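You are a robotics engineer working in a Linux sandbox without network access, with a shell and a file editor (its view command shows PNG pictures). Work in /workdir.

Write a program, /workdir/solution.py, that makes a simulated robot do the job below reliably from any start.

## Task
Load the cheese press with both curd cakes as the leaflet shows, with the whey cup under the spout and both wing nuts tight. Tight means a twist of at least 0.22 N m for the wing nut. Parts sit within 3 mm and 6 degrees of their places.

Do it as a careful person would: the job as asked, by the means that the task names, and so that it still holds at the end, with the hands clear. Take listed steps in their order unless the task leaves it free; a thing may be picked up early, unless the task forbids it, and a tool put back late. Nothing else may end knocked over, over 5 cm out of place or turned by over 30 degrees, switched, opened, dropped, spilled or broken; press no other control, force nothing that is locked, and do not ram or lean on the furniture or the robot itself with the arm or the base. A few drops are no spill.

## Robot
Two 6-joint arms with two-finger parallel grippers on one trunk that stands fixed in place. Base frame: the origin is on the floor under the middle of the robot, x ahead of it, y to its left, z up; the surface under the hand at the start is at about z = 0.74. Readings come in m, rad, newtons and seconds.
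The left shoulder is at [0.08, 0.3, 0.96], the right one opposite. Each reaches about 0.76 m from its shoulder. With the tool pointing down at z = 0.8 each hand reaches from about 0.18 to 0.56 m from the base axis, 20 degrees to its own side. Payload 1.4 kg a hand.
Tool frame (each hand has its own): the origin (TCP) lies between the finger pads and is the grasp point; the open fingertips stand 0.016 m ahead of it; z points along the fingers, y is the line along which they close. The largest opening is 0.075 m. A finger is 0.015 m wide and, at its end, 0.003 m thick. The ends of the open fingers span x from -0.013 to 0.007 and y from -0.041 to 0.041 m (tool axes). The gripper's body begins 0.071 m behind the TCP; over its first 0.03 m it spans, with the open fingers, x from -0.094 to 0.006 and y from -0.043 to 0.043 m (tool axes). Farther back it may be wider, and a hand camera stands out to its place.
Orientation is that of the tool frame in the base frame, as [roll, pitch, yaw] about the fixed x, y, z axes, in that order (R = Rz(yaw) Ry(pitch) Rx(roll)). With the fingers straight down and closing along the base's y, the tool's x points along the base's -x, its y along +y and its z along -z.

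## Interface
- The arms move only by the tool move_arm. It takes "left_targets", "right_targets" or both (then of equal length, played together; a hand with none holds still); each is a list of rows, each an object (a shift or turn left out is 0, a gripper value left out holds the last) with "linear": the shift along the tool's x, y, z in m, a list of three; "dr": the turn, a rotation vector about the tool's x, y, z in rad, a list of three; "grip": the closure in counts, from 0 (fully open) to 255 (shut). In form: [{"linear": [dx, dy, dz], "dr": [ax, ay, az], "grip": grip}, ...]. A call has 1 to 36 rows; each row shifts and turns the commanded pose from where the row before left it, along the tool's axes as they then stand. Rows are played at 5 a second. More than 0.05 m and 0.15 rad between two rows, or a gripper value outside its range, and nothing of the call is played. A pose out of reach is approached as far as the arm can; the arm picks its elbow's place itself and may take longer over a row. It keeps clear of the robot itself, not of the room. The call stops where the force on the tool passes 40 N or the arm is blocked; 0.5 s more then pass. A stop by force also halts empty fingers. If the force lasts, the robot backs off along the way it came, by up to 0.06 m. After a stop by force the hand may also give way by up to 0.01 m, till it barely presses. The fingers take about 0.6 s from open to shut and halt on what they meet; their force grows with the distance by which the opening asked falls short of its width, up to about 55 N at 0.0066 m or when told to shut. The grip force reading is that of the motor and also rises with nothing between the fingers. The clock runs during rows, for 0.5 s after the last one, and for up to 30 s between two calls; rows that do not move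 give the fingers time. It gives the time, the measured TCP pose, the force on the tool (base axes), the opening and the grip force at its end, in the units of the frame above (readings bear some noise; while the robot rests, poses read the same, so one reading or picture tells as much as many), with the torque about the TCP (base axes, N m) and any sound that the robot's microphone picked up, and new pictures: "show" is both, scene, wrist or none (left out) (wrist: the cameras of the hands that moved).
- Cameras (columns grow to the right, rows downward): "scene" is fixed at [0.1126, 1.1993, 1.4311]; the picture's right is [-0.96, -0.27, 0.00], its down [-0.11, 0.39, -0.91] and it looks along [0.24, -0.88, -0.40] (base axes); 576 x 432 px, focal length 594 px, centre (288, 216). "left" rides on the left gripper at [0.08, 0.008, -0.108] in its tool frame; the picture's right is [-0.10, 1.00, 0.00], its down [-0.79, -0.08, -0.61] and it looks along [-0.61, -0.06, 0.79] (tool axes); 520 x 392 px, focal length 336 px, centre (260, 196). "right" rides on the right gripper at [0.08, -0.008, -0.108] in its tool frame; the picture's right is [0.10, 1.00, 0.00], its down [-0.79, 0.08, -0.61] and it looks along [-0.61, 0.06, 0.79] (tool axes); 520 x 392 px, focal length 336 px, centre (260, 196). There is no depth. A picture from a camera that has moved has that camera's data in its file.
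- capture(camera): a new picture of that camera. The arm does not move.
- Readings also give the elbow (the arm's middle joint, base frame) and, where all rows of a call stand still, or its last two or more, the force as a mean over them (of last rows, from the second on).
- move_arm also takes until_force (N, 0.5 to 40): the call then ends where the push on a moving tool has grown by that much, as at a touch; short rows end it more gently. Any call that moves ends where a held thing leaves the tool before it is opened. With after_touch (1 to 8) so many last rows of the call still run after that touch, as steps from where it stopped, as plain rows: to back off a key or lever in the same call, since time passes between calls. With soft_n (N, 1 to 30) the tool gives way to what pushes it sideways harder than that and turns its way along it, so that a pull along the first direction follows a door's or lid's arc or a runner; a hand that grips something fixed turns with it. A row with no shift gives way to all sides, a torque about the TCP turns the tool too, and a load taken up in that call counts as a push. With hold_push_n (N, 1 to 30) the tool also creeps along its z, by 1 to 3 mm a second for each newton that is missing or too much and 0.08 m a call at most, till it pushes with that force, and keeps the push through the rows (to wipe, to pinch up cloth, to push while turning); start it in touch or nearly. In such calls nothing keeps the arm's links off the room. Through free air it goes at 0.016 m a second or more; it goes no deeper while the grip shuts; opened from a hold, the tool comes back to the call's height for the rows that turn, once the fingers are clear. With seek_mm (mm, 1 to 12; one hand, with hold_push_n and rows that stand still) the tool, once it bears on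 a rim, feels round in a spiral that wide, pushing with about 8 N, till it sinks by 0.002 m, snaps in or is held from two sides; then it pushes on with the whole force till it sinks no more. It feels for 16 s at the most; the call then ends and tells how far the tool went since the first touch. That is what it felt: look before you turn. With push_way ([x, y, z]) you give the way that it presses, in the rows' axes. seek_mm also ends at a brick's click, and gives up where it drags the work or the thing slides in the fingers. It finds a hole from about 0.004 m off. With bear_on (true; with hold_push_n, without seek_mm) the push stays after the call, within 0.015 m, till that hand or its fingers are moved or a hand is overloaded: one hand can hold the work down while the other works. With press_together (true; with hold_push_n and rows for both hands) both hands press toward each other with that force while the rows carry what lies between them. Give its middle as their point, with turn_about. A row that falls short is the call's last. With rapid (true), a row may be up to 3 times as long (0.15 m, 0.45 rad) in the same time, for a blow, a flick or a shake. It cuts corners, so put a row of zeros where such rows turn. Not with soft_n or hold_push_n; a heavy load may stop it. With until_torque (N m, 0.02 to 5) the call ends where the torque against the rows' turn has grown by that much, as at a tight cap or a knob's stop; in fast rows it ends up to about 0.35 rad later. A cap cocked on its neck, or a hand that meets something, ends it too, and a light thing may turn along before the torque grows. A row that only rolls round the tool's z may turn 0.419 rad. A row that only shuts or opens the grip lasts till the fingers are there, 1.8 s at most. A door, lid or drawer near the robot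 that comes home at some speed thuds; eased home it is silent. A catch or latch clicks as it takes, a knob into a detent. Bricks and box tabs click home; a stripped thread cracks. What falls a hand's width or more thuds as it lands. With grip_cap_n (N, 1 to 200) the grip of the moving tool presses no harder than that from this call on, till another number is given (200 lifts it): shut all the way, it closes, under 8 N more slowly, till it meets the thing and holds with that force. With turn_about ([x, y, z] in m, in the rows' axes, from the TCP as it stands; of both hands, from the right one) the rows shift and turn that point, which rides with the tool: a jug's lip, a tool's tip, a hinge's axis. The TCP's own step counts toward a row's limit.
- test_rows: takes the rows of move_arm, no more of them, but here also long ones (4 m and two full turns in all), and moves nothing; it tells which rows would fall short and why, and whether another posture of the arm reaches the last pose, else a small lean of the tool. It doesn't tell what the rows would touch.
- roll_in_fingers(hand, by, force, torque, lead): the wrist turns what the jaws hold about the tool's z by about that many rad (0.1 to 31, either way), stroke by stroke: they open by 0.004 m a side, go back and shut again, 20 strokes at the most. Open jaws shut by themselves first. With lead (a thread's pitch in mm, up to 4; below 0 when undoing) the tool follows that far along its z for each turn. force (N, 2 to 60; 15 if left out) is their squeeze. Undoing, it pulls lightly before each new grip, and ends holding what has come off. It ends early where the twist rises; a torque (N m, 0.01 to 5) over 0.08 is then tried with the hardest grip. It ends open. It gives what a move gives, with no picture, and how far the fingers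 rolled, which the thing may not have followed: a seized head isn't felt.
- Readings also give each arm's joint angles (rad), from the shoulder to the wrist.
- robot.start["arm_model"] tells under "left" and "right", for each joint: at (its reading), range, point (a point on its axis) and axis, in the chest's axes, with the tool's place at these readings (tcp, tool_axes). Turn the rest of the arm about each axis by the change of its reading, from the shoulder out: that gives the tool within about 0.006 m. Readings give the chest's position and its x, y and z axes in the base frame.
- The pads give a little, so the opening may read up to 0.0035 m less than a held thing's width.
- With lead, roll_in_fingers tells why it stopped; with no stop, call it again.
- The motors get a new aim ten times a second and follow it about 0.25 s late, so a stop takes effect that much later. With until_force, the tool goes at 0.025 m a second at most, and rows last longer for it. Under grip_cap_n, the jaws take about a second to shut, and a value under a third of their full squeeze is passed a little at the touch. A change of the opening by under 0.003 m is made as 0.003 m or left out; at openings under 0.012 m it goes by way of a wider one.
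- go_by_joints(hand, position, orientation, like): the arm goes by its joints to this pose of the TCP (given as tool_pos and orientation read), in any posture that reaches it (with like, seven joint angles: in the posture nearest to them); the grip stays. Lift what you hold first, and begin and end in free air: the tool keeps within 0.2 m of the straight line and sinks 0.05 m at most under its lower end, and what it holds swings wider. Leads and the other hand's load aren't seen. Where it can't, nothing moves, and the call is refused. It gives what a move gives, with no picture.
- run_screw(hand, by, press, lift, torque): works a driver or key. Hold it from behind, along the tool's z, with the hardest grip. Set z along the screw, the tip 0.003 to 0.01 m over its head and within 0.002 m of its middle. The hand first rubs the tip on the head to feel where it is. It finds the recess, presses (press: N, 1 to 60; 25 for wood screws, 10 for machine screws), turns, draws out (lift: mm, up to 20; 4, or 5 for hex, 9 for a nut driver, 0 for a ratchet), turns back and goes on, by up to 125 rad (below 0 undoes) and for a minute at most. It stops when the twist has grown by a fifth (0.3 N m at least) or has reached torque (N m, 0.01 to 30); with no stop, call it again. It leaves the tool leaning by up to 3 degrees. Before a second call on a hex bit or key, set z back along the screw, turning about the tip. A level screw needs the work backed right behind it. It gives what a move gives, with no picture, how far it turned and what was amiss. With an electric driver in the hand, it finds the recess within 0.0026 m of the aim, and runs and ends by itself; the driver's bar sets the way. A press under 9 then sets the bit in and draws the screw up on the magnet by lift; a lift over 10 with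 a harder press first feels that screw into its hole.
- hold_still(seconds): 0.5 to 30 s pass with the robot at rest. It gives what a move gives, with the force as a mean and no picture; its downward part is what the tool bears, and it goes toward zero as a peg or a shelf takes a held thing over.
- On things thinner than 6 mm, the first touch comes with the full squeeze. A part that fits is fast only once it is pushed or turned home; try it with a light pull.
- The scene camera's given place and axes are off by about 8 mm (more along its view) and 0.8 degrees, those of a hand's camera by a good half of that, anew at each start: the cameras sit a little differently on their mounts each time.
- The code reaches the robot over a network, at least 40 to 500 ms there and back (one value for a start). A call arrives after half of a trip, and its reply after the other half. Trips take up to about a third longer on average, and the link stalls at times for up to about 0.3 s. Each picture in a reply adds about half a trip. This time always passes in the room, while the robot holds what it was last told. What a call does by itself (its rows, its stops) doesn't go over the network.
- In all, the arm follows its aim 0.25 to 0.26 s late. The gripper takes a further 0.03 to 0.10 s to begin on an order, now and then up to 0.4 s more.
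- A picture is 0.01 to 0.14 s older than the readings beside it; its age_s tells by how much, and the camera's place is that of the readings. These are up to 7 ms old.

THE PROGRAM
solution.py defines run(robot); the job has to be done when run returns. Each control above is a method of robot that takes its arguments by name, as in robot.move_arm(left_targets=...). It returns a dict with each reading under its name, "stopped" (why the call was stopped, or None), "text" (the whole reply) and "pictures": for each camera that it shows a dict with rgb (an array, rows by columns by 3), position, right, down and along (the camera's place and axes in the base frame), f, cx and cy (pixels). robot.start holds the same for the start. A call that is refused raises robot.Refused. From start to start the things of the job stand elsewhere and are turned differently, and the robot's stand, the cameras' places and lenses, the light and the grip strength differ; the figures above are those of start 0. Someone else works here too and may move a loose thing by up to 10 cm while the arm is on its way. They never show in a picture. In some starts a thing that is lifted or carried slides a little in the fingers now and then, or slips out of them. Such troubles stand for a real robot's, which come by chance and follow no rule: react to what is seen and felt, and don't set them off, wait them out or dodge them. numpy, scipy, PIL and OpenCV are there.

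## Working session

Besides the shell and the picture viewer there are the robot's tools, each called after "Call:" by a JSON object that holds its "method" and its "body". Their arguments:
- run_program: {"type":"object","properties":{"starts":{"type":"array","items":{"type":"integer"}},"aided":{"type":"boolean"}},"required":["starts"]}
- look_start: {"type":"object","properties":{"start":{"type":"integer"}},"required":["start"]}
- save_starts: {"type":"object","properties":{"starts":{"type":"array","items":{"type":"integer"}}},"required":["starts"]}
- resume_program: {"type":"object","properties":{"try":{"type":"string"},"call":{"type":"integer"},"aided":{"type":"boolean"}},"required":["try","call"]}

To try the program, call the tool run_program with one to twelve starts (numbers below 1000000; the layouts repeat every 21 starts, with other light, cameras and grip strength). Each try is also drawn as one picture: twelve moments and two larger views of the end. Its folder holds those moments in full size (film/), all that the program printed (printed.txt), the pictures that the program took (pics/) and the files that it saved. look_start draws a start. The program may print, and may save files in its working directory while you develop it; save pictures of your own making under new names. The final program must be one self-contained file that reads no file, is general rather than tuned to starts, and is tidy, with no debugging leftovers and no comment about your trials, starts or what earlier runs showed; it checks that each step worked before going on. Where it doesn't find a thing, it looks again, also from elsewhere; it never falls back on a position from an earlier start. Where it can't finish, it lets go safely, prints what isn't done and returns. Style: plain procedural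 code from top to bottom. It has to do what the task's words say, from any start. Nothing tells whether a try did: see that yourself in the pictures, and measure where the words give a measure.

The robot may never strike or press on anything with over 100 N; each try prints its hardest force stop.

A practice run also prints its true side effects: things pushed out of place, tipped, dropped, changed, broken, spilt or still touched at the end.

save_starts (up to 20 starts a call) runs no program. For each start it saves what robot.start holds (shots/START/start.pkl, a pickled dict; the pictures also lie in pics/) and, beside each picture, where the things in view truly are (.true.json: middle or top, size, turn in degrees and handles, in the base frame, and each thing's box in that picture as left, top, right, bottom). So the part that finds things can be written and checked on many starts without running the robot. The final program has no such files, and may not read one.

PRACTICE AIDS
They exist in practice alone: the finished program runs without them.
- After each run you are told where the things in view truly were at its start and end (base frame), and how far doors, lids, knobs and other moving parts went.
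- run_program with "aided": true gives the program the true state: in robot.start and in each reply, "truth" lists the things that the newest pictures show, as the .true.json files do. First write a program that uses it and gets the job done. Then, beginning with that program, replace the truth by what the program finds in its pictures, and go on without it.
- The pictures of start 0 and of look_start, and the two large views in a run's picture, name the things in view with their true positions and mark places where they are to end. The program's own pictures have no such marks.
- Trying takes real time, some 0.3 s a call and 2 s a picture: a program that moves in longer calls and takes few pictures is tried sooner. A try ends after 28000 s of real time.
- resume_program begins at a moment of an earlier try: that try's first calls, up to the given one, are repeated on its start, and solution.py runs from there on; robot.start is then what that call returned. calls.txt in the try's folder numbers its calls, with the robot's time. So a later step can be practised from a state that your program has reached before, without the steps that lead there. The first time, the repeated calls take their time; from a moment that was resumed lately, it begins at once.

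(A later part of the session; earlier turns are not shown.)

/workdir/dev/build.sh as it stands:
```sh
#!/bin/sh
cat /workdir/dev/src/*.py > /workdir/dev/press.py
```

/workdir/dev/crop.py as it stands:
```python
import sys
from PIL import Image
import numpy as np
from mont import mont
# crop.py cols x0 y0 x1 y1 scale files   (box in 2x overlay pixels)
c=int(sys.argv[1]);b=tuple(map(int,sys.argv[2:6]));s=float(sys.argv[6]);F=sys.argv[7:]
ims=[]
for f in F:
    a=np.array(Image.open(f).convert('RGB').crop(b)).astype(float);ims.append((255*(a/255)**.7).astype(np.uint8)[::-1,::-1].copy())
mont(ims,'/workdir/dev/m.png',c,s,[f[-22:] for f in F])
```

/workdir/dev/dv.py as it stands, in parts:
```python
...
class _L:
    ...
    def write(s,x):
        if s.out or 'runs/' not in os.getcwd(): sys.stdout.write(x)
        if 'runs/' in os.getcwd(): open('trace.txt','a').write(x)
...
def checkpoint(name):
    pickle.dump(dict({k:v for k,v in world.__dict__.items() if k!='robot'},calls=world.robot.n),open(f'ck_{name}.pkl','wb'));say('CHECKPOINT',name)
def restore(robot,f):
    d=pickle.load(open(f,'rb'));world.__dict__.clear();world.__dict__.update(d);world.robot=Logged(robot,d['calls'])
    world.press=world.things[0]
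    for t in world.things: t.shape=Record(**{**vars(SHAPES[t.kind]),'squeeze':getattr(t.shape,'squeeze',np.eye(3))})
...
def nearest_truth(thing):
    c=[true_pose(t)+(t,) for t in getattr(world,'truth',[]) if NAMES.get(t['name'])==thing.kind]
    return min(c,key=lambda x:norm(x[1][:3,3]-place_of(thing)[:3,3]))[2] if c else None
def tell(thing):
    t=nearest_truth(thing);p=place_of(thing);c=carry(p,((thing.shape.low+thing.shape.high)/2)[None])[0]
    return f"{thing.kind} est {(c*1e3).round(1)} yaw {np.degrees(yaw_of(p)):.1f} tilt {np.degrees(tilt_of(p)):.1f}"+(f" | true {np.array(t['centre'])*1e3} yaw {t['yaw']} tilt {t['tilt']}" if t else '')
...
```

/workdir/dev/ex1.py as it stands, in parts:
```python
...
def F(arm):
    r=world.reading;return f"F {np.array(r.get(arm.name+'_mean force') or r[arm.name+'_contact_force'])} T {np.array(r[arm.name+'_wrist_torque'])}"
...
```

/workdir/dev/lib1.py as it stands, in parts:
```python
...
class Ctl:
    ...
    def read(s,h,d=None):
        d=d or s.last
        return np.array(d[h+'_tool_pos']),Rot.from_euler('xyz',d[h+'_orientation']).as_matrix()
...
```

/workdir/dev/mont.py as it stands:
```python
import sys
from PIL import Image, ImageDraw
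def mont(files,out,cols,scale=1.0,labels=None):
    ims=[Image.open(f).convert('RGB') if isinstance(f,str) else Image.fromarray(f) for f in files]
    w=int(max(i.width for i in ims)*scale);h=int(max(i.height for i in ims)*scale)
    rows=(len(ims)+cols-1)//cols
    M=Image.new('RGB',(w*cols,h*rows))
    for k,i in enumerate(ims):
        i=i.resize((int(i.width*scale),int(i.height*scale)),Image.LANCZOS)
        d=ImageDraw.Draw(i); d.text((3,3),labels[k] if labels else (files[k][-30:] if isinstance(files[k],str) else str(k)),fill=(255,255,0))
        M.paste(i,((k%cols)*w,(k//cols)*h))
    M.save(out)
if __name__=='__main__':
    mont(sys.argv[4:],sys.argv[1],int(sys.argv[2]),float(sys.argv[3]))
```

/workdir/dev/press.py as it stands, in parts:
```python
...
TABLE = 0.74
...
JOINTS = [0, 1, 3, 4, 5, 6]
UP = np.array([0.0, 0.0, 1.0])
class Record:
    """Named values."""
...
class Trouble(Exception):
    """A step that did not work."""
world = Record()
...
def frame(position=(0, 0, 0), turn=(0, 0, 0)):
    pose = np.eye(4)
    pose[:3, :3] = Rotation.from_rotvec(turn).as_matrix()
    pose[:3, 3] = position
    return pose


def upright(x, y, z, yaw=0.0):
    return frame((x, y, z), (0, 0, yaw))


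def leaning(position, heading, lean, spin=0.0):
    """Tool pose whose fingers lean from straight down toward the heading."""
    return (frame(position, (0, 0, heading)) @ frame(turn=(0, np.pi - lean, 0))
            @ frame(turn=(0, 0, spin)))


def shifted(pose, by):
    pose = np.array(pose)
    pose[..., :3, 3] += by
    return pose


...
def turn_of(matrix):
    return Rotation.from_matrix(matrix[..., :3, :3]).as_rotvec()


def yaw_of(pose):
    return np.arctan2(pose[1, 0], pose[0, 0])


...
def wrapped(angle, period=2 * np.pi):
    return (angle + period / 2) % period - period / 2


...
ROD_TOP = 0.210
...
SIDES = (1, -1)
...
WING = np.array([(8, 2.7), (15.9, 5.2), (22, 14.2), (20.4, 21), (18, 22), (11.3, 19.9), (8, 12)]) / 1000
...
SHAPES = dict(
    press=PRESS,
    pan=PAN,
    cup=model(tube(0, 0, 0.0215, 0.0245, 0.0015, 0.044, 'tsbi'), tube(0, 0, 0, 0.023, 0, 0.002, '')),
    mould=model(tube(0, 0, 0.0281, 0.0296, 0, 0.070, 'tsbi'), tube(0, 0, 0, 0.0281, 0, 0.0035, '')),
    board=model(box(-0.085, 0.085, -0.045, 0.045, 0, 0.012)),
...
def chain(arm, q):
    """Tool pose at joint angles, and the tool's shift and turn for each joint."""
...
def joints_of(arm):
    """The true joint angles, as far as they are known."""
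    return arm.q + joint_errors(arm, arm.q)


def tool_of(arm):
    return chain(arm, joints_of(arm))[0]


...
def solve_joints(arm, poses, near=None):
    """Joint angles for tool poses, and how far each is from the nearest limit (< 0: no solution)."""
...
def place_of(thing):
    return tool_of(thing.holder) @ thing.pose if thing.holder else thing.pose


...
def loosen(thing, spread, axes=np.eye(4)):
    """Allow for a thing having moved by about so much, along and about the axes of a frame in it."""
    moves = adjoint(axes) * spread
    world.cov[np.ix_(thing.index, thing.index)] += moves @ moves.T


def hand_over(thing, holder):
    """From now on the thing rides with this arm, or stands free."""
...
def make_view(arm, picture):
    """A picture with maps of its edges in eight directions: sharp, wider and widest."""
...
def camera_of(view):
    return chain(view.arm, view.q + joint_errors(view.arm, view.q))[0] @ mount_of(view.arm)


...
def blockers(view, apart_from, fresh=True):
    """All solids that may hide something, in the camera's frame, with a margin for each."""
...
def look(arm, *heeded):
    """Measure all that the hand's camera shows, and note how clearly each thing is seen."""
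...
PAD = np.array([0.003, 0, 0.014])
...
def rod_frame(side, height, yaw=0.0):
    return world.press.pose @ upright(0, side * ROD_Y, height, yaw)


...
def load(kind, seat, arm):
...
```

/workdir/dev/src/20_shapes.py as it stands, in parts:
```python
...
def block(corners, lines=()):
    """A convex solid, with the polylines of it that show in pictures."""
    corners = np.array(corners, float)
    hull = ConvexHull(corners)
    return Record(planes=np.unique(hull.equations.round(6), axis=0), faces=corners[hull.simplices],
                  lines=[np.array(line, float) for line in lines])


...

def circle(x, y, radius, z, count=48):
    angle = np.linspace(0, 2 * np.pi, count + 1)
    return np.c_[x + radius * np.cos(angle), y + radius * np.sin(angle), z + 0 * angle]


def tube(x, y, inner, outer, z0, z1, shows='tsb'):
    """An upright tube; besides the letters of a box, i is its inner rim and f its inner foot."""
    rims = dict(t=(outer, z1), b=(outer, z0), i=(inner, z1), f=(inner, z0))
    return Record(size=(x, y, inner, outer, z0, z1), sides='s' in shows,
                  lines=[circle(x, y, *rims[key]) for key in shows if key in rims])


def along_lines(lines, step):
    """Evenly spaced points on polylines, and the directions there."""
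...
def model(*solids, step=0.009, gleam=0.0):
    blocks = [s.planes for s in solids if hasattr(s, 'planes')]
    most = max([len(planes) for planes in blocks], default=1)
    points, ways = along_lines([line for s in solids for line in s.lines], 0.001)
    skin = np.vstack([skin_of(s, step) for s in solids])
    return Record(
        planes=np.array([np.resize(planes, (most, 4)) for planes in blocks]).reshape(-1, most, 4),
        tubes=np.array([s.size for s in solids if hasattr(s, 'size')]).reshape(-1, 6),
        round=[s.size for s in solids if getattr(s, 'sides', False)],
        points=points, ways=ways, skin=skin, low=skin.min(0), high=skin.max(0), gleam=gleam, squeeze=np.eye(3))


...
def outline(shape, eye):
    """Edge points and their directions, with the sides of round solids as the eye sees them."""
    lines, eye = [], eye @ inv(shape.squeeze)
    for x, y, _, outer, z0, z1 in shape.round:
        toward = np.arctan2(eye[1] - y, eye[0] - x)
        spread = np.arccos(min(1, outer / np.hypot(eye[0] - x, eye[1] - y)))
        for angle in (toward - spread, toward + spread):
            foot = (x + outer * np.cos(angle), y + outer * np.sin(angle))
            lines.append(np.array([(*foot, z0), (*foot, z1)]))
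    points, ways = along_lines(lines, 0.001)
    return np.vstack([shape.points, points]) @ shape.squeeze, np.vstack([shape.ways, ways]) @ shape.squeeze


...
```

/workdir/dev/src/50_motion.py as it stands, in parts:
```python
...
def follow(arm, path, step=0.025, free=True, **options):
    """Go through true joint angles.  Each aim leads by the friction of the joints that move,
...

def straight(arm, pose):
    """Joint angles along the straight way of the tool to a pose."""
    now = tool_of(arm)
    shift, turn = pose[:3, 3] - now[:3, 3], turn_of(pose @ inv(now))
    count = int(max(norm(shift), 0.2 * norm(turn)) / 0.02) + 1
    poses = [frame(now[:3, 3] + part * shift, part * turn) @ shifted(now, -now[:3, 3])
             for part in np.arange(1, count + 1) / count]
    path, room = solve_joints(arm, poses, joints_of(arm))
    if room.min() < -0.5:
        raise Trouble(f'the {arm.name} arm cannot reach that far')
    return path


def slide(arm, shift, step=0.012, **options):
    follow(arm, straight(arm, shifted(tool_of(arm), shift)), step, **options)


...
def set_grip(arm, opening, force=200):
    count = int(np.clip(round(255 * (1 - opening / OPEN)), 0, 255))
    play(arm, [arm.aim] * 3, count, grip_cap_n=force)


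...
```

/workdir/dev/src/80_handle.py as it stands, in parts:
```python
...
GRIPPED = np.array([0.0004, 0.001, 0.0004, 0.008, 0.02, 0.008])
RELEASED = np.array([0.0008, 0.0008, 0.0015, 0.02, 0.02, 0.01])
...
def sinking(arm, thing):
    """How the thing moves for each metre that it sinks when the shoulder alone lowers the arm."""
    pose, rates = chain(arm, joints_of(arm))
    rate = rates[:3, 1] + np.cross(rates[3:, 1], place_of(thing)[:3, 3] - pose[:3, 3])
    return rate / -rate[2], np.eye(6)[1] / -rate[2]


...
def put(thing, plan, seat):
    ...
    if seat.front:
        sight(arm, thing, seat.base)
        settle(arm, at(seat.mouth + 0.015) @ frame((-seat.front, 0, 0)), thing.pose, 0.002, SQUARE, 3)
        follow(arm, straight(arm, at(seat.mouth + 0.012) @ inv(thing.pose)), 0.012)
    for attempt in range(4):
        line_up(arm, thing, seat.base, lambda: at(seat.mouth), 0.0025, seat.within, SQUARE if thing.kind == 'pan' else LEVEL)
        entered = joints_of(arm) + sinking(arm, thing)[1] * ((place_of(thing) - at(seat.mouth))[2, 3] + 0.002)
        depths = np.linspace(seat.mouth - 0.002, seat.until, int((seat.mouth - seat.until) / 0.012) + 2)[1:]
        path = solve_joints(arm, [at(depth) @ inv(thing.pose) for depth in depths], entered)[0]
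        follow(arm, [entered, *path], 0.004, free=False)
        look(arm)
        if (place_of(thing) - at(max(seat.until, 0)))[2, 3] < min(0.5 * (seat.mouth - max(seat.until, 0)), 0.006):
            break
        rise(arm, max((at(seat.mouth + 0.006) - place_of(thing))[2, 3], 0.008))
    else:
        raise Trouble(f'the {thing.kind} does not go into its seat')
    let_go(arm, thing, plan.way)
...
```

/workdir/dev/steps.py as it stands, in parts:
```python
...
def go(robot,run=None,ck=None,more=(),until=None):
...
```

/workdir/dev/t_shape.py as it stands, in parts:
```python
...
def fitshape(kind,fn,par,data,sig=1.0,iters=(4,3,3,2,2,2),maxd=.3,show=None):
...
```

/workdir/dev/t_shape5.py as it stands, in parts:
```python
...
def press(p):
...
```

```bash
cd /workdir/dev; cat > t1.py <<'E'
from dv import *
log=pickle.load(open('/workdir/runs/020_start3/log.pkl','rb'));d=pickle.load(open('/workdir/runs/020_start3/ck_align.pkl','rb'));arm=d['arms'][1]
pose=chain(arm,arm.aim)[0];a=arm.aim
for m,kw,r in log[d['calls']-345+1:]:
    if m=='capture':continue
    for row in kw.get('right_targets',[]):
        pose=pose@frame(row.get('linear',(0,0,0)),row.get('dr',(0,0,0)));a=solve_joints(arm,pose,a)[0][0]
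        if r['stopped']: print('   ',a,pose[:3,3]*1e3)
    q=np.array(r['right_joint angles'])[JOINTS]
    print(len(kw['right_targets']),q,(a-q)*1e3,r['right_tool_pos'],r['right_contact_force'],r['right_wrist_torque'],r['right_grip_width'])
print(r['text'][:400])
E
python3 t1.py; cd ../runs/020_start3; tail -32 trace.txt | cut -c1-200 | head -20; cd ov; python3 /workdir/dev/crop.py 3 300 150 800 600 1 0410_r.jpg 0416_r.jpg 0418_r.jpg 0422_r.jpg 0426_r.jpg 0388_r.jpg
```

```text
5 [ 0.24  0.73  0.95  1.08  0.89 -1.01] [-0.91 -0.48 -9.72 -2.12 -3.11 -5.18] [0.5369, -0.1058, 0.97] [1.9, 0.9, 0.6] [-0.05, -0.03, -0.01] 0.017
5 [ 0.24  0.73  0.95  1.08  0.89 -1.01] [ 3.03 -0.45 -7.59 -4.01 -3.17 -3.12] [0.5369, -0.1061, 0.9697] [1.3, 0.1, 0.1] [-0.02, 0.02, -0.01] 0.017
6 [ 0.24  0.74  0.95  1.08  0.89 -1.01] [ 0.96  0.66 -7.43 -3.8  -3.23 -3.07] [0.5369, -0.1062, 0.9682] [-4.2, -1.2, -2.0] [0.02, -0.03, 0.01] 0.017
15 [ 0.29  0.52  1.39  0.59  1.15 -0.49] [-0.5  -5.36 -9.1   3.77  2.26  0.86] [0.5353, -0.1037, 0.9568] [-0.6, 0.3, -1.8] [0.03, -0.02, -0.01] 0.017
13 [ 0.36  0.45  1.51  0.45  1.44 -0.13] [-0.16 -7.15 -3.66 -1.03  2.08  3.  ] [0.5342, -0.1022, 0.9568] [1.2, 1.2, -1.1] [0.0, 0.0, -0.01] 0.017
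14 [0.44 0.46 1.49 0.47 1.74 0.22] [ 1.05 -8.8  -0.06 -5.11  0.99  0.52] [0.5331, -0.0996, 0.9569] [-2.1, -1.3, -0.8] [0.03, -0.03, 0.01] 0.017
13 [0.5  0.55 1.33 0.66 2.02 0.59] [-1.03 -4.1  -6.87  3.39  0.05  3.03] [0.5327, -0.0966, 0.9563] [-1.7, -1.3, -0.4] [0.01, -0.03, 0.02] 0.017
13 [0.55 0.75 0.96 1.08 2.22 1.04] [-0.29 -3.77 -7.91  1.52  0.67  1.6 ] [0.533, -0.0955, 0.9554] [-1.7, -0.9, -1.1] [0.0, -0.02, 0.0] 0.017
    [0.55 0.77 0.94 1.1  2.24 1.06] [527.65 -95.44 963.51]
    [0.56 0.82 0.87 1.17 2.25 1.12] [527.38 -94.89 960.39]
    [0.56 0.86 0.79 1.24 2.26 1.17] [527.28 -94.75 959.99]
    [0.56 0.9  0.72 1.3  2.28 1.22] [526.79 -94.96 959.52]
    [0.56 0.99 0.57 1.39 2.28 1.28] [533.46 -90.75 950.56]
    [0.56 1.09 0.42 1.47 2.29 1.35] [537.86 -88.13 940.21]
    [0.57 1.19 0.29 1.54 2.3  1.41] [539.88 -87.16 928.66]
    [0.56 1.18 0.29 1.54 2.3  1.4 ] [539.46 -87.84 928.68]
    [0.57 1.21 0.29 1.54 2.3  1.42] [538.03 -88.55 913.81]
    [0.57 1.23 0.29 1.54 2.3  1.44] [537.8  -88.87 903.1 ]
    [0.57 1.25 0.29 1.54 2.3  1.46] [537.38 -89.32 892.39]
    [0.57 1.28 0.29 1.54 2.31 1.48] [536.78 -89.9  881.7 ]
    [0.57 1.3  0.29 1.54 2.31 1.5 ] [535.99 -90.6  871.03]
    [0.57 1.32 0.29 1.54 2.31 1.51] [535.01 -91.44 860.38]
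    [0.57 1.34 0.3  1.54 2.31 1.53] [533.85 -92.41 849.76]
    [0.57 1.36 0.3  1.54 2.31 1.55] [532.5  -93.51 839.17]
    [0.57 1.38 0.3  1.54 2.31 1.57] [530.94 -94.75 828.62]
    [0.57 1.38 0.3  1.54 2.31 1.57] [530.94 -94.75 828.62]
    [0.57 1.38 0.3  1.54 2.31 1.57] [530.94 -94.75 828.62]
    [0.56 1.35 0.29 1.53 2.29 1.55] [538.78 -91.03 844.5 ]
20 [0.56 1.1  0.36 1.53 2.34 1.27] [ -3.68 249.1  -65.09  -2.26 -49.03 278.08] [0.5388, -0.0992, 0.944] [-4.3, 0.1, 3.4] [0.45, -0.73, -0.06] 0.0173
time: 747.3
left_tool_pos: [0.3666, 0.3182, 0.985]
left_orientation: [3.121, 0.342, -3.114]
left_contact_force: [0.6, 0.6, -0.3]
left_wrist_torque: [-0.03, 0.01, 0.01]
left_grip_width: 0.0254
left_grasp_force: 0.0
left_joint angles: [-0.049, -0.017, 0.0, 1.82, 0.997, 1.583, -0.021]
left_elbow: [0.076, 0.3009, 1.2241]
right_tool_pos: [0.5388, -0.0992, 0.944]
right_orientation: [-3.054, 0.777, 2.409
[394 t=700 w=91]  settle True 4 calls [-0.3 -0.1 -0.4] [ 8. -7. 75.]
[395 t=700 w=92]  look r pre0.78 mou1.00 mou1.00 bar0.71 nut0.79 nut est [ 532.2 -102.3  963.2] yaw -100.7 tilt 0.6 | true [ 538. -104.  963.] yaw -101.0 tilt 0
[395 t=700 w=92]  settle True 0 calls [-0.3 -0.5 -0. ] [ 7. -8. 74.]
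[399 t=706 w=100]  settle True 4 calls [-0.  -0.4  0.1] [ 8. -8. 72.]
[400 t=706 w=101]  look r pre0.79 mou0.96 mou1.00 bar0.76 nut0.76 nut est [ 532.4 -102.4  963.5] yaw -100.9 tilt 0.6 | true [ 538. -103.  963.] yaw -101.0 tilt 0
[400 t=706 w=101]  settle True 0 calls [-0.  -0.6  0.3] [ 7. -8. 71.]
[404 t=713 w=110]  settle False 4 calls [-0.3  1.1  0.7] [17. -3. 68.]
[405 t=713 w=110]  look r pre0.00 mou0.76 mou0.00 bar0.77 nut0.75 nut est [ 531.9 -100.9  963.4] yaw -101.1 tilt 0.9 | true [ 537. -102.  962.] yaw -101.0 tilt 1
[405 t=713 w=110]  settle False 0 calls [-0.6  0.9  0.2] [17. -0. 68.]
[409 t=720 w=118]  settle True 4 calls [-0.2  0.4 -0. ] [ 12. -10.  79.]
[410 t=720 w=119]  look r pre0.77 mou0.72 mou1.00 bar0.77 nut0.83 nut est [ 532.5 -101.6  963.4] yaw -100.4 tilt 0.9 | true [ 538. -102.  963.] yaw -101.0 tilt 1
[410 t=720 w=119]  settle True 0 calls [0.  0.2 0.2] [ 12. -11.  79.]
[410 t=720 w=119] nut est [ 532.5 -101.6  963.4] yaw -100.4 tilt 0.9 | true [ 538. -102.  963.] yaw -101.0 tilt 1 F [ 0.1 -0.5 -0.3] T [0. 0. 0.]
[410 t=720 w=119] CHECKPOINT align
[410 t=720 w=119] rod [ 532.51 -101.67  949.69]
[412 t=722 w=122]  look r pre0.69 mou0.85 mou0.72 nut0.82 nut est [ 532.  -100.7  962.9] yaw -100.4 tilt 0.9 | true [ 538. -102.  962.] yaw -101.0 tilt 0
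[412 t=722 w=122] nut est [ 532.  -100.7  962.9] yaw -100.4 tilt 0.9 | true [ 538. -102.  962.] yaw -101.0 tilt 0 F [1.9 0.9 0.6] T [-0.05 -0.03 -0.01]
[414 t=724 w=124]  look r pre0.67 mou0.85 mou0.00 bar0.78 nut0.83 nut est [ 532.3 -101.7  962.8] yaw -100.5 tilt 0.8 | true [ 538. -102.  962.] yaw -101.0 tilt 0
[414 t=724 w=125] nut est [ 532.3 -101.7  962.8] yaw -100.5 tilt 0.8 | true [ 538. -102.  962.] yaw -101.0 tilt 0 F [1.3 0.1 0.1] T [-0.02  0.02 -0.01]
[416 t=726 w=128]  look r pre0.76 mou0.86 mou0.91 bar0.89 pan0.70 nut0.82 nut est [ 532.3 -101.9  960.4] yaw -100.5 tilt 0.6 | true [ 538. -102.  960.] yaw -101.0 tilt 0
```

View /workdir/dev/m.png

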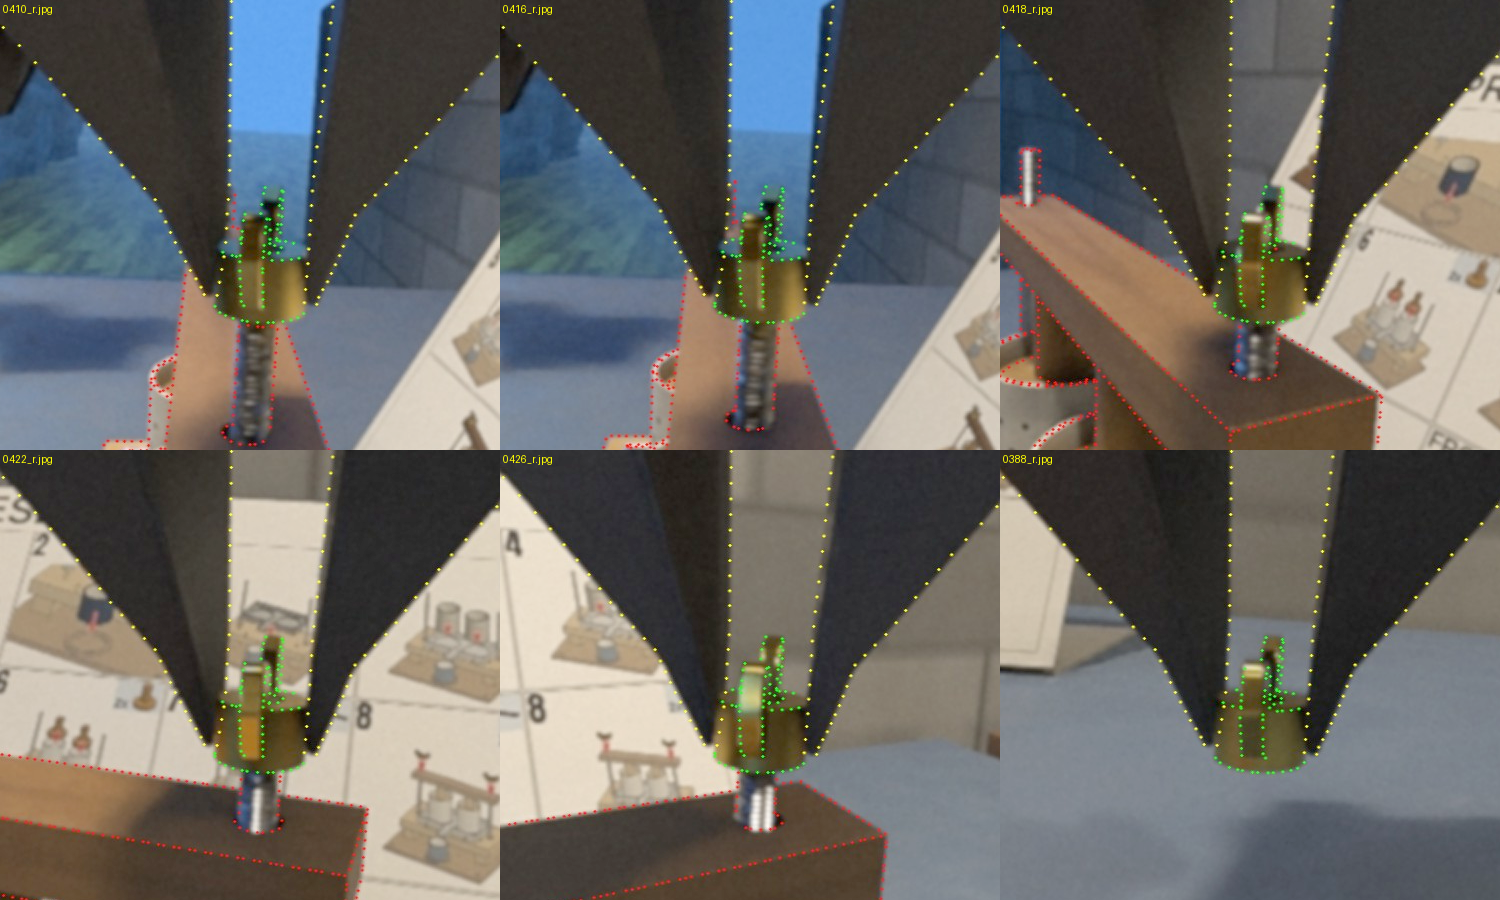

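```bash
cd /workdir/dev; python3 - <<'E'
s=open('src/50_motion.py').read()
a=s.index('def straight');b=s.index('def slide')
s=s[:a]+'''def through(arm, poses, near=None):
    """Joint angles for a row of tool poses."""
    path, room = solve_joints(arm, poses, joints_of(arm) if near is None else near)
    if room.min() < -0.5:
        raise Trouble(f'the {arm.name} arm cannot reach that far')
    return path


def straight(arm, pose):
    """Joint angles along the straight way of the tool to a pose."""
    now = tool_of(arm)
    shift, turn = pose[:3, 3] - now[:3, 3], turn_of(pose @ inv(now))
    count = int(max(norm(shift), 0.2 * norm(turn)) / 0.02) + 1
    return through(arm, [frame(now[:3, 3] + part * shift, part * turn) @ shifted(now, -now[:3, 3])
                         for part in np.arange(1, count + 1) / count])


'''+s[b:]
open('src/50_motion.py','w').write(s)
s=open('src/80_handle.py').read()
s=s.replace("path = solve_joints(arm, [at(depth) @ inv(thing.pose) for depth in depths], entered)[0]","path = through(arm, [at(depth) @ inv(thing.pose) for depth in depths], entered)")
open('src/80_handle.py','w').write(s)
E
sh build.sh; cat >> ex1.py <<'E'

def tr():
    t=[t for t in world.truth if t['name']=='wing nut' and t['centre'][2]>.9];return (t[0]['centre'],t[0]['yaw'],t[0]['tilt']) if t else None
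def snd(): return {k:v for k,v in world.reading.items() if 'sound' in k or 'heard' in k}
def down():
    arm=world.arms[1];nut=arm.held;at=lambda z,y=75:rod_frame(-1,ROD_TOP+z,np.radians(y)+world.h)
    follow(arm,[joints_of(arm)+sinking(arm,nut)[1]*.008],.004,free=False)
    follow(arm,through(arm,[at(-.012,70)@inv(nut.pose),at(-.024,70)@inv(nut.pose)]),.004,free=False);P.look(arm,nut);say(tell(nut),F(arm),snd())
    for y in range(70,-20,-30):
        follow(arm,through(arm,[at(-.024,a)@inv(nut.pose) for a in(y-10,y-20,y-30)]),.015,free=False);P.look(arm,nut);say(tell(nut),F(arm),snd())
    slide(arm,.012*UP,free=False);P.look(arm,nut);say('pull',tell(nut),F(arm))
    slide(arm,-.005*UP,free=False);set_grip(arm,.06);hand_over(nut,None);P.loosen(nut,RELEASED);P.look(arm,nut);say('free',tell(nut),F(arm));world.nut=nut
def strokes(n=14,step=30):
    arm=world.arms[1];nut=world.nut;now=-20
    for k in range(n):
        z=(inv(world.press.pose)@nut.pose)[2,3];yaw=np.degrees(yaw_of(nut.pose)-yaw_of(world.press.pose))
        start=70+wrapped(yaw-70,90);start=min(start,78);tips=abs(wrapped(start-yaw,180))>45
        at=lambda y,dz=0:rod_frame(-1,z+dz,np.radians(y))@leaning((.002*tips,0,.0075),0,np.radians(45))@frame(-PAD)
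        follow(arm,through(arm,[at(a) for a in np.linspace(now,start,8)[1:]]),.03)
        set_grip(arm,0,30);w=arm.opening;hand_over(nut,arm);P.loosen(nut,GRIPPED*3);say('stroke',k,'start',round(start),'tips',tips,w,F(arm));now=start
        while now>start-89:
            follow(arm,through(arm,[at(a,-.003) for a in np.linspace(now,now-step,4)[1:]]),.02,free=False);now-=step;T=world.reading['right_wrist_torque'][2];f=F(arm);s=snd()
            P.look(arm,nut);say(round(now),tr(),f,s,'z %.1f'%(place_of(nut)[2,3]*1e3))
            if T>.25: return
        set_grip(arm,.06);hand_over(nut,None);P.loosen(nut,RELEASED*(1,1,1,1,1,5));P.look(arm,nut);say('free',tell(nut));checkpoint(f'st{k}')
MORE=[('align',align),('down',down),('strokes',strokes)]
E
cat > ../solution.py <<'E'
import sys; sys.path.insert(0,'/workdir/dev')
from ex1 import *
def run(robot): go(robot,'020_start3','align',MORE)
E
```

```text
(no output)
```

Call:
{"method": "resume_program", "body": {"try": "020_start3", "call": 410, "aided": true}}

```text
start 3: the program ran to its end; ended at 1009 s after 147 calls; force stops 0; side effects: press nut is still touched; picture: runs/021_start3/film.png
truly, at the start (base frame, m): whey pan middle [0.557, 0.231, 0.749], turned -91.0 degrees; cheese mould middle [0.333, 0.226, 0.775], turned -74.0 degrees; curd cake middle [0.367, -0.18, 0.774], turned -84.0 degrees; wooden follower middle [0.509, -0.181, 0.767], turned -89.0 degrees; cheese mould middle [0.449, 0.21, 0.775], turned -91.0 degrees; curd cake middle [0.377, -0.263, 0.774], turned -84.0 degrees; wooden follower middle [0.614, -0.313, 0.767], turned -98.0 degrees; pressure bar middle [0.543, -0.384, 0.748], turned -2.0 degrees; whey cup middle [0.54, 0.435, 0.762], turned -80.0 degrees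; wing nut middle [0.389, -0.479, 0.751], turned -80.0 degrees; wing nut middle [0.638, -0.464, 0.751], turned -77.0 degrees; curd board middle [0.372, -0.222, 0.746], turned -84.0 degrees
truly, at the end (base frame, m): whey pan middle [0.523, 0.0, 0.811], turned -91.0 degrees; cheese mould middle [0.538, 0.04, 0.841], turned -5.0 degrees; wooden follower middle [0.537, -0.04, 0.882], turned -140.0 degrees; cheese mould middle [0.537, -0.04, 0.841], turned -82.0 degrees; wooden follower middle [0.538, 0.04, 0.882], turned -48.0 degrees; pressure bar middle [0.537, -0.001, 0.917], turned 90.0 degrees; whey cup middle [0.447, 0.0, 0.772], turned -66.0 degrees; wing nut middle [0.538, -0.1, 0.938], turned 83.0 degrees; wing nut middle [0.638, -0.464, 0.751], turned -77.0 degrees; press leaflet middle [0.753, 0.007, 0.873], turned -86.0 degrees; curd board middle [0.372, -0.222, 0.746], turned -84.0 degrees
  939.6] yaw 82.8 tilt 0.2 | true [ 538. -100.  940.] yaw 83.0 tilt 0
[516 t=928 w=247] stroke 9 start 78 tips False 0.0169 F [-1.09  0.07 -0.47] T [ 0.01  0.01 -0.04]
[518 t=932 w=251] 48 ([0.538, -0.1, 0.94], 55.0, 0) F [-1.   0.2  0.6] T [-0.04 -0.09  0.01] {} z 929.4
[520 t=935 w=257] 18 ([0.538, -0.1, 0.939], 25.0, 0) F [ 3.2  0.6 -1.1] T [-0.08  0.03  0.01] {} z 929.4
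[522 t=939 w=263] -12 ([0.538, -0.1, 0.939], -4.0, 0) F [ 0.2 -1.   0.1] T [-0.05  0.02  0.01] {} z 929.0
[524 t=941 w=265] free nut est [ 533.7 -102.1  939.9] yaw -4.6 tilt 0.6 | true [ 538. -100.  939.] yaw -4.0 tilt 0
[526 t=948 w=270] stroke 10 start 78 tips True 0.0425 F [-1.64  0.36 -0.19] T [ 0.02 -0.04 -0.02]
[528 t=951 w=275] 48 ([0.538, -0.1, 0.939], -33.0, 0) F [-0.7  0.3  0.3] T [-0.04 -0.08  0.02] {} z 928.9
[530 t=955 w=280] 18 ([0.538, -0.1, 0.939], -63.0, 0) F [2.  0.7 0.5] T [-0.14  0.05  0.01] {} z 928.8
[532 t=958 w=285] -12 ([0.538, -0.1, 0.939], -93.0, 0) F [-0.5 -0.3  0. ] T [-0.1  -0.05  0.04] {} z 928.8
[534 t=960 w=287] free nut est [ 533.7 -101.5  939.7] yaw -94.5 tilt 0.8 | true [ 538. -100.  939.] yaw -93.0 tilt 0
[536 t=968 w=293] stroke 11 start 78 tips False 0.0168 F [-1.94  0.   -0.6 ] T [ 0.    0.   -0.03]
[538 t=971 w=298] 48 ([0.538, -0.1, 0.939], -113.0, 0) F [ 0.6 -0.3  0.9] T [ 0.03 -0.04  0.03] {} z 928.8
[540 t=975 w=305] 18 ([0.538, -0.1, 0.939], -141.0, 0) F [1.2 0.5 0. ] T [-0.02  0.02  0.05] {} z 928.8
[542 t=978 w=311] -12 ([0.538, -0.1, 0.939], -171.0, 0) F [ 0.2 -0.4 -0.6] T [-0.06  0.05  0.02] {} z 928.8
[544 t=980 w=313] free nut est [ 532.9 -102.2  939.8] yaw -171.4 tilt 0.4 | true [ 538. -100.  939.] yaw -171.0 tilt 0
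[546 t=987 w=319] stroke 12 start 78 tips True 0.0217 F [ 1.16 -0.03  0.21] T [-0.02 -0.02  0.01]
[548 t=990 w=324] 48 ([0.538, -0.1, 0.939], -152.0, 0) F [0.5 1.  0. ] T [-0.02 -0.06  0.04] {} z 929.5
[550 t=994 w=330] 18 ([0.538, -0.1, 0.939], 177.0, 0) F [ 1.2  0.7 -3.1] T [-0.1   0.07  0.06] {} z 929.4
[552 t=998 w=336] -12 ([0.538, -0.1, 0.939], 147.0, 0) F [2.  0.7 0.6] T [-0.03  0.15  0.06] {} z 928.5
[554 t=999 w=339] free nut est [ 531.  -103.   940.4] yaw 99.0 tilt 0.2 | true [ 538. -100.  939.] yaw 147.0 tilt 0
[556 t=1006 w=345] stroke 13 start 78 tips False 0.0409 F [1.32 0.17 0.51] T [-0.02  0.06  0.01]
[557 t=1009 w=348] FAILED Trouble('the right arm was stopped: stopped in row 6 (right hand): the held thing left the tool; the commanded pose is now the measured one') ['strokes:55', 'follow:872', 'play:826']
```

```bash
cd /workdir/runs/021_start3; grep -v ' look\| grip\|CHECKPOINT' trace.txt | cut -c1-170 | head -58
```

```text
[413 t=726 w=8] nut est [533.  -98.5 943.2] yaw -109.3 tilt 0.7 | true [ 538. -100.  943.] yaw -110.0 tilt 0 F [-1.2 -1.6  3.2] T [-0.05 -0.09  0.09] {}
[415 t=730 w=14] nut est [533.9 -99.8 943.2] yaw -139.6 tilt 1.1 | true [ 538. -100.  943.] yaw -140.0 tilt 0 F [-1.1 -0.9 -0.2] T [0.03 0.01 0.06] {}
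[417 t=734 w=19] nut est [ 534.1 -101.2  943.2] yaw -169.5 tilt 0.8 | true [ 538. -100.  943.] yaw -169.0 tilt 0 F [-1.1 -0.2  0.5] T [-0.04  0.05  0.02] {}
[419 t=738 w=25] nut est [ 534.1 -101.8  943.1] yaw 160.2 tilt 0.6 | true [ 538. -100.  942.] yaw 161.0 tilt 0 F [ 0.2 -0.2  0.6] T [-0.04  0.07  0.03] {}
[421 t=740 w=28] pull nut est [ 533.8 -101.8  943.5] yaw 160.4 tilt 0.4 | true [ 538. -100.  942.] yaw 161.0 tilt 0 F [-1.5 -2.7 -7.9] T [ 0.04 -0.07  0.  ]
[424 t=743 w=32] free nut est [ 534.7 -102.4  942.5] yaw 160.4 tilt 0.4 | true [ 538. -100.  942.] yaw 161.0 tilt 0 F [-0.21  0.04  0.13] T [-0.02  0.02 -0.01]
[426 t=750 w=37] stroke 0 start 70 tips True 0.0426 F [-0.24 -0.12 -0.15] T [ 0.03 -0.07 -0.04]
[428 t=753 w=42] 40 ([0.538, -0.1, 0.942], 132.0, 0) F [-0.7  0.7  0.5] T [ 0.   -0.06  0.05] {} z 932.7
[430 t=757 w=47] 10 ([0.538, -0.1, 0.942], 102.0, 0) F [-2.3  0.1 -0.4] T [ 0.03 -0.03  0.04] {} z 931.3
[432 t=760 w=51] -20 ([0.538, -0.1, 0.942], 72.0, 0) F [-2.5 -1.2 -0.9] T [-0.02  0.   -0.01] {} z 931.4
[434 t=762 w=53] free nut est [ 532.5 -101.2  942.2] yaw 70.0 tilt 0.8 | true [ 538. -100.  942.] yaw 72.0 tilt 0
[436 t=770 w=58] stroke 1 start 70 tips False 0.0169 F [ 0.13  0.23 -0.1 ] T [ 0.    0.05 -0.02]
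[438 t=773 w=63] 40 ([0.538, -0.1, 0.942], 44.0, 0) F [ 1.1  1.  -0.2] T [-0.07  0.    0.03] {} z 932.1
[440 t=777 w=68]  LOOSEN nut
[440 t=777 w=69] 10 ([0.538, -0.1, 0.942], 15.0, 0) F [1.5 1.  1.1] T [-0.07  0.01  0.05] {} z 931.7
[442 t=780 w=74] -20 ([0.538, -0.1, 0.942], -14.0, 0) F [-1.4  0.2 -0.1] T [-0.1   0.03  0.01] {} z 931.8
[444 t=782 w=76] free nut est [ 533.3 -101.7  942.7] yaw -13.9 tilt 0.7 | true [ 538. -100.  942.] yaw -14.0 tilt 0
[446 t=789 w=81] stroke 2 start 76 tips True 0.0425 F [ 0.38  0.56 -0.24] T [-0.04  0.02 -0.02]
[448 t=792 w=86] 46 ([0.538, -0.1, 0.942], -44.0, 0) F [-1.3  0.3 -0.1] T [ 0.   -0.12  0.03] {} z 931.5
[450 t=796 w=92] 16 ([0.538, -0.1, 0.942], -74.0, 0) F [1.2 0.4 0.3] T [-0.04  0.05  0.02] {} z 931.8
[452 t=800 w=97] -14 ([0.538, -0.1, 0.942], -104.0, 0) F [-0.9 -0.6 -0.1] T [-0.03  0.    0.05] {} z 930.5
[454 t=801 w=99] free nut est [ 533.4 -101.2  942.1] yaw -103.6 tilt 0.4 | true [ 538. -100.  942.] yaw -104.0 tilt 0
[456 t=809 w=105] stroke 3 start 76 tips False 0.017 F [-1.56  0.06 -0.61] T [ 0.   -0.02 -0.04]
[458 t=812 w=110] 46 ([0.538, -0.1, 0.941], -133.0, 0) F [-2.6 -0.1  0.4] T [ 0.03 -0.07  0.03] {} z 931.3
[460 t=816 w=116] 16 ([0.538, -0.1, 0.941], -163.0, 0) F [ 0.2 -0.1 -0.4] T [-0.04  0.05  0.02] {} z 931.1
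[462 t=820 w=121] -14 ([0.538, -0.1, 0.941], 168.0, 0) F [-2.2 -0.6  0.2] T [ 0.01 -0.05  0.03] {} z 931.2
[464 t=822 w=124] free nut est [ 533.7 -101.6  941.5] yaw 167.4 tilt 0.5 | true [ 538. -100.  941.] yaw 168.0 tilt 0
[466 t=828 w=129] stroke 4 start 77 tips True 0.0425 F [-1.84  0.19 -0.41] T [ 0.02  0.02 -0.07]
[468 t=832 w=134] 47 ([0.538, -0.1, 0.941], 139.0, 0) F [0.1 0.  0.3] T [-0.08 -0.05  0.03] {} z 931.0
[470 t=836 w=139] 17 ([0.538, -0.1, 0.941], 108.0, 0) F [2.4 0.8 0.2] T [-0.05  0.09  0.06] {} z 931.0
[472 t=839 w=144] -13 ([0.538, -0.1, 0.941], 78.0, 0) F [ 0.6 -0.2  0.1] T [-0.01 -0.01  0.03] {} z 930.9
[474 t=841 w=146] free nut est [ 533.4 -101.4  941.9] yaw 76.7 tilt 0.6 | true [ 538. -100.  941.] yaw 78.0 tilt 0
[476 t=849 w=151] stroke 5 start 77 tips False 0.017 F [-0.25  0.22 -0.26] T [-0.01 -0.02  0.  ]
[478 t=852 w=157] 47 ([0.538, -0.1, 0.941], 49.0, 0) F [-0.4  0.2  0.2] T [-0.02 -0.05  0.07] {} z 930.7
[480 t=856 w=162] 17 ([0.538, -0.1, 0.941], 19.0, 0) F [2.  0.1 0.8] T [-0.06  0.06  0.03] {} z 929.9
[482 t=859 w=168] -13 ([0.538, -0.1, 0.941], -10.0, 0) F [0.6 0.8 0.1] T [-0.01  0.09 -0.02] {} z 930.8
[484 t=861 w=170] free nut est [ 532.8 -101.4  941.7] yaw -10.8 tilt 0.7 | true [ 538. -100.  941.] yaw -10.0 tilt 0
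[486 t=868 w=175] stroke 6 start 78 tips True 0.0427 F [-0.27  0.29 -0.35] T [ 0.03  0.01 -0.05]
[488 t=871 w=179] 48 ([0.538, -0.1, 0.94], -40.0, 0) F [-1.1  0.5  0.2] T [-0.03 -0.13  0.05] {} z 930.2
[490 t=875 w=184] 18 ([0.538, -0.1, 0.94], -70.0, 0) F [1.  0.3 0.5] T [-0.07  0.    0.07] {} z 930.4
[492 t=879 w=189] -12 ([0.538, -0.1, 0.94], -100.0, 0) F [-0.3  0.3 -0.3] T [-0.06  0.05  0.09] {} z 930.3
[494 t=880 w=191] free nut est [ 533.3 -101.5  941.2] yaw -100.3 tilt 0.8 | true [ 538. -100.  940.] yaw -100.0 tilt 0
[496 t=888 w=197] stroke 7 start 78 tips False 0.017 F [-0.84  0.17 -0.02] T [ 0.02 -0.09  0.02]
[498 t=891 w=202] 48 ([0.538, -0.1, 0.94], -129.0, 0) F [0.  0.2 0.2] T [-0.05 -0.05  0.02] {} z 930.0
[500 t=895 w=208] 18 ([0.538, -0.1, 0.94], -158.0, 0) F [ 1.2  0.3 -1.4] T [-0.1   0.02  0.07] {} z 929.2
[502 t=899 w=213]  LOOSEN nut
[502 t=899 w=214] -12 ([0.538, -0.1, 0.94], 172.0, 0) F [1.5 0.5 1.6] T [-0.05  0.07  0.03] {} z 929.9
[504 t=901 w=216] free nut est [ 532.4 -100.4  940.8] yaw 172.2 tilt 0.8 | true [ 538. -100.  940.] yaw 172.0 tilt 0
[506 t=908 w=222] stroke 8 start 78 tips True 0.0426 F [-0.4   0.28 -0.2 ] T [ 0.    0.04 -0.07]
[508 t=911 w=227] 48 ([0.538, -0.1, 0.94], 143.0, 0) F [-0.2  0.8 -0.9] T [-0.04 -0.04  0.06] {} z 929.6
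[510 t=914 w=232] 18 ([0.538, -0.1, 0.94], 113.0, 0) F [ 1.3 -0.9 -0.1] T [-0.03 -0.01  0.01] {} z 929.8
[512 t=918 w=238] -12 ([0.538, -0.1, 0.94], 83.0, 0) F [-1.  -1.5  0.1] T [-0.03 -0.03  0.03] {} z 928.7
[514 t=920 w=241] free nut est [ 533.1 -101.4  939.6] yaw 82.8 tilt 0.2 | true [ 538. -100.  940.] yaw 83.0 tilt 0
[516 t=928 w=247] stroke 9 start 78 tips False 0.0169 F [-1.09  0.07 -0.47] T [ 0.01  0.01 -0.04]
[518 t=932 w=251] 48 ([0.538, -0.1, 0.94], 55.0, 0) F [-1.   0.2  0.6] T [-0.04 -0.09  0.01] {} z 929.4
[520 t=935 w=257] 18 ([0.538, -0.1, 0.939], 25.0, 0) F [ 3.2  0.6 -1.1] T [-0.08  0.03  0.01] {} z 929.4
[522 t=939 w=263] -12 ([0.538, -0.1, 0.939], -4.0, 0) F [ 0.2 -1.   0.1] T [-0.05  0.02  0.01] {} z 929.0
[524 t=941 w=265] free nut est [ 533.7 -102.1  939.9] yaw -4.6 tilt 0.6 | true [ 538. -100.  939.] yaw -4.0 tilt 0
```

```bash
cd /workdir/dev; python3 - <<'E'
s=open('src/20_shapes.py').read()
s=s.replace('''def circle(x, y, radius, z, count=48):
    angle = np.linspace(0, 2 * np.pi, count + 1)
    return np.c_[x + radius * np.cos(angle), y + radius * np.sin(angle), z + 0 * angle]
''','''def polar(x, y, radius, z, angle):
    return np.c_[x + radius * np.cos(angle), y + radius * np.sin(angle), z + 0 * angle]


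def circle(x, y, radius, z, count=48):
    return polar(x, y, radius, z, np.linspace(0, 2 * np.pi, count + 1))
''')
s=s.replace('''def tube(x, y, inner, outer, z0, z1, shows='tsb'):
    """An upright tube; besides the letters of a box, i is its inner rim and f its inner foot."""
    rims = dict(t=(outer, z1), b=(outer, z0), i=(inner, z1), f=(inner, z0))
    return Record(size=(x, y, inner, outer, z0, z1), sides='s' in shows,
                  lines=[circle(x, y, *rims[key]) for key in shows if key in rims])
''','''def tube(x, y, inner, outer, z0, z1, shows='tsb', profile=None):
    """An upright tube; besides the letters of a box, i is its inner rim and f its inner foot.
    Its side may show as a turned profile of (radius, height)."""
    profile = np.array(profile or [(outer, z0), (outer, z1)])
    rims = dict(t=profile[-1], b=profile[0], i=(inner, z1), f=(inner, z0))
    return Record(size=(x, y, inner, outer, z0, z1), sides=[(x, y, profile)] * ('s' in shows),
                  lines=[circle(x, y, *rims[key]) for key in shows if key in rims])
''')
s=s.replace("round=[s.size for s in solids if getattr(s, 'sides', False)],","sides=[side for s in solids for side in getattr(s, 'sides', ())],")
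a=s.index("    for x, y, _, outer, z0, z1 in shape.round:");b=s.index("    points, ways = along_lines(lines, 0.001)\n    return np.vstack([shape.points")
s=s[:a]+'''    for x, y, profile in shape.sides:
        toward, away = np.arctan2(eye[1] - y, eye[0] - x), np.hypot(eye[0] - x, eye[1] - y)
        (radius, z), (out, up) = profile[:-1].T, np.diff(profile, axis=0).T
        spread = np.arccos(np.clip((radius + out / (up + 1e-9) * (eye[2] - z)) / away, -1, 1))
        for s in SIDES:
            lines += [polar(x, y, *profile[k:k + 2].T, toward + s * spread[k]) for k in np.flatnonzero(np.sin(spread) > 0.01)]
            lines += [polar(x, y, *profile[k + 1], toward + s * np.linspace(*spread[k:k + 2], 16))
                      for k in np.flatnonzero(np.diff(spread))]
'''+s[b:]
open('src/20_shapes.py','w').write(s)
E
sh build.sh; cat > t_shape6.py <<'E'
from t_shape import *
# views saved from checkpoints / logs
def ck_views(run,cks,first):
    log=pickle.load(open(f'/workdir/runs/{run}/log.pkl','rb'));out=[]
    class R: start=log[0][2];Refused=Exception
    for ck in cks:
        restore(R,f'/workdir/runs/{run}/ck_{ck}.pkl');m,kw,r=log[world.robot.n-first];assert m=='capture'
        arm=world.arms[kw['camera']=='right'];v=make_view(arm,r['pictures'][arm.name]);v.cam=camera_of(v);v.maps=None
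        nut=world.nut;t=nearest_truth(nut);p=rod_frame(-1,nut.pose[2,3]-TABLE,0);nut.pose=upright(*p[:3,3],yaw_of(nut.pose))
        v.block=[blockers(v,nut)];out.append(([v],[nut]))
    return out
data=load(['010_start1','010_start2','010_start14','011_start0'])
for views,ths in data:
    for t in ths: t.shape=SHAPES[t.kind]
if 'cake' in sys.argv:
  def cake(p):
    a=np.radians([0,30,60,90]);top=[(p.r-p.f+p.f*np.cos(x),p.h-p.f+p.f*np.sin(x)) for x in a];low=[(p.r-p.g+p.g*np.cos(x),p.g-p.g*np.sin(x)) for x in a[::-1]]
    return model(tube(0,0,0,p.r-.0005,p.g,p.h-p.f,'s',[(0,0)]+low+top+[(0,p.h)]),tube(0,0,0,p.r-.006,0,p.h-.0003,''))
  ims=fitshape('cake',cake,dict(r=25.5,f=4,g=4,h=45),data,show=8,iters=(3,3,3,2,2,2))
else:
  data+=ck_views('021_start3',[f'st{k}' for k in range(12)],410)
  def nut(p):
    W=[(p.x0,p.z0),(p.x1,p.z1),(p.x2,p.z2),(p.x3,p.z3),(p.x4,p.z4),(p.x5,p.z5),(p.x6,p.z6)]
    return model(tube(0,0,p.ri,p.rt,0,p.h,'tsbi',[(p.r,p.zb),(p.rt,p.h)]),*[block(np.vstack(f),f) for f in [[[(s*x,y,z) for x,z in W] for y in(-p.t,p.t)] for s in SIDES]],gleam=float(sys.argv[1]))
  d=dict(ri=4,r=9.2,rt=8.4,h=12,t=1.9,zb=0)
  for i,(x,z) in enumerate(WING*1000): d[f'x{i}']=x;d[f'z{i}']=z
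  ims=fitshape('nut',nut,d,data,show=12,iters=(3,3,3,2,2,2,2),maxd=.25)
mont([cv2.resize(i,None,fx=400/max(i.shape),fy=400/max(i.shape)) for i in ims],'/workdir/dev/m%s.png'%('2'*('cake' in sys.argv)),4)
E
python3 t_shape6.py cake & python3 t_shape6.py 0; wait
```

```text
[array([ 0.2, -0.1]), array([ 0.1, -0.4]), array([ 0.1, -0.2]), array([ 0. , -0.2]), array([ 0. , -0.1]), array([-0.2,  0.1]), array([0.6, 0.3]), array([-0.,  0.])]
cake 20 share 0.94 r=25.55(0.06) f=4.86(0.32) g=3.74(0.45) h=45.58(0.26)
[array([-0.2, -0.2]), array([-0. , -0.3]), array([0. , 0.2]), array([0.1, 0.2]), array([-0.2, -0. ]), array([-0.1, -0.2]), array([ 0., -0.]), array([0., 0.]), array([0.4, 0.7]), array([0.1, 0.2]), array([-0.6, -0.2]), array([ 0. , -0.2]), array([ 0.5, -0.2]), array([0. , 0.4]), array([-0.3, -0.3]), array([ 0.2, -1.2]), array([0.4, 0.5]), array([ 1. , -0.3]), array([-0.3,  0. ]), array([-0.2,  0.6])]
nut 35 share 0.90 ri=4.06(0.05) r=8.88(0.05) rt=8.73(0.04) h=12.27(0.18) t=1.86(0.02) zb=0.17(0.20) x0=7.95(0.95) z0=2.84(0.38) x1=15.82(0.14) z1=5.53(0.23) x2=21.79(0.09) z2=14.43(0.22) x3=20.22(0.12) z3=21.26(0.24) x4=18.16(0.26) z4=22.14(0.19) x5=11.24(0.11) z5=20.07(0.20) x6=7.74(0.42) z6=12.12(0.92)
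```

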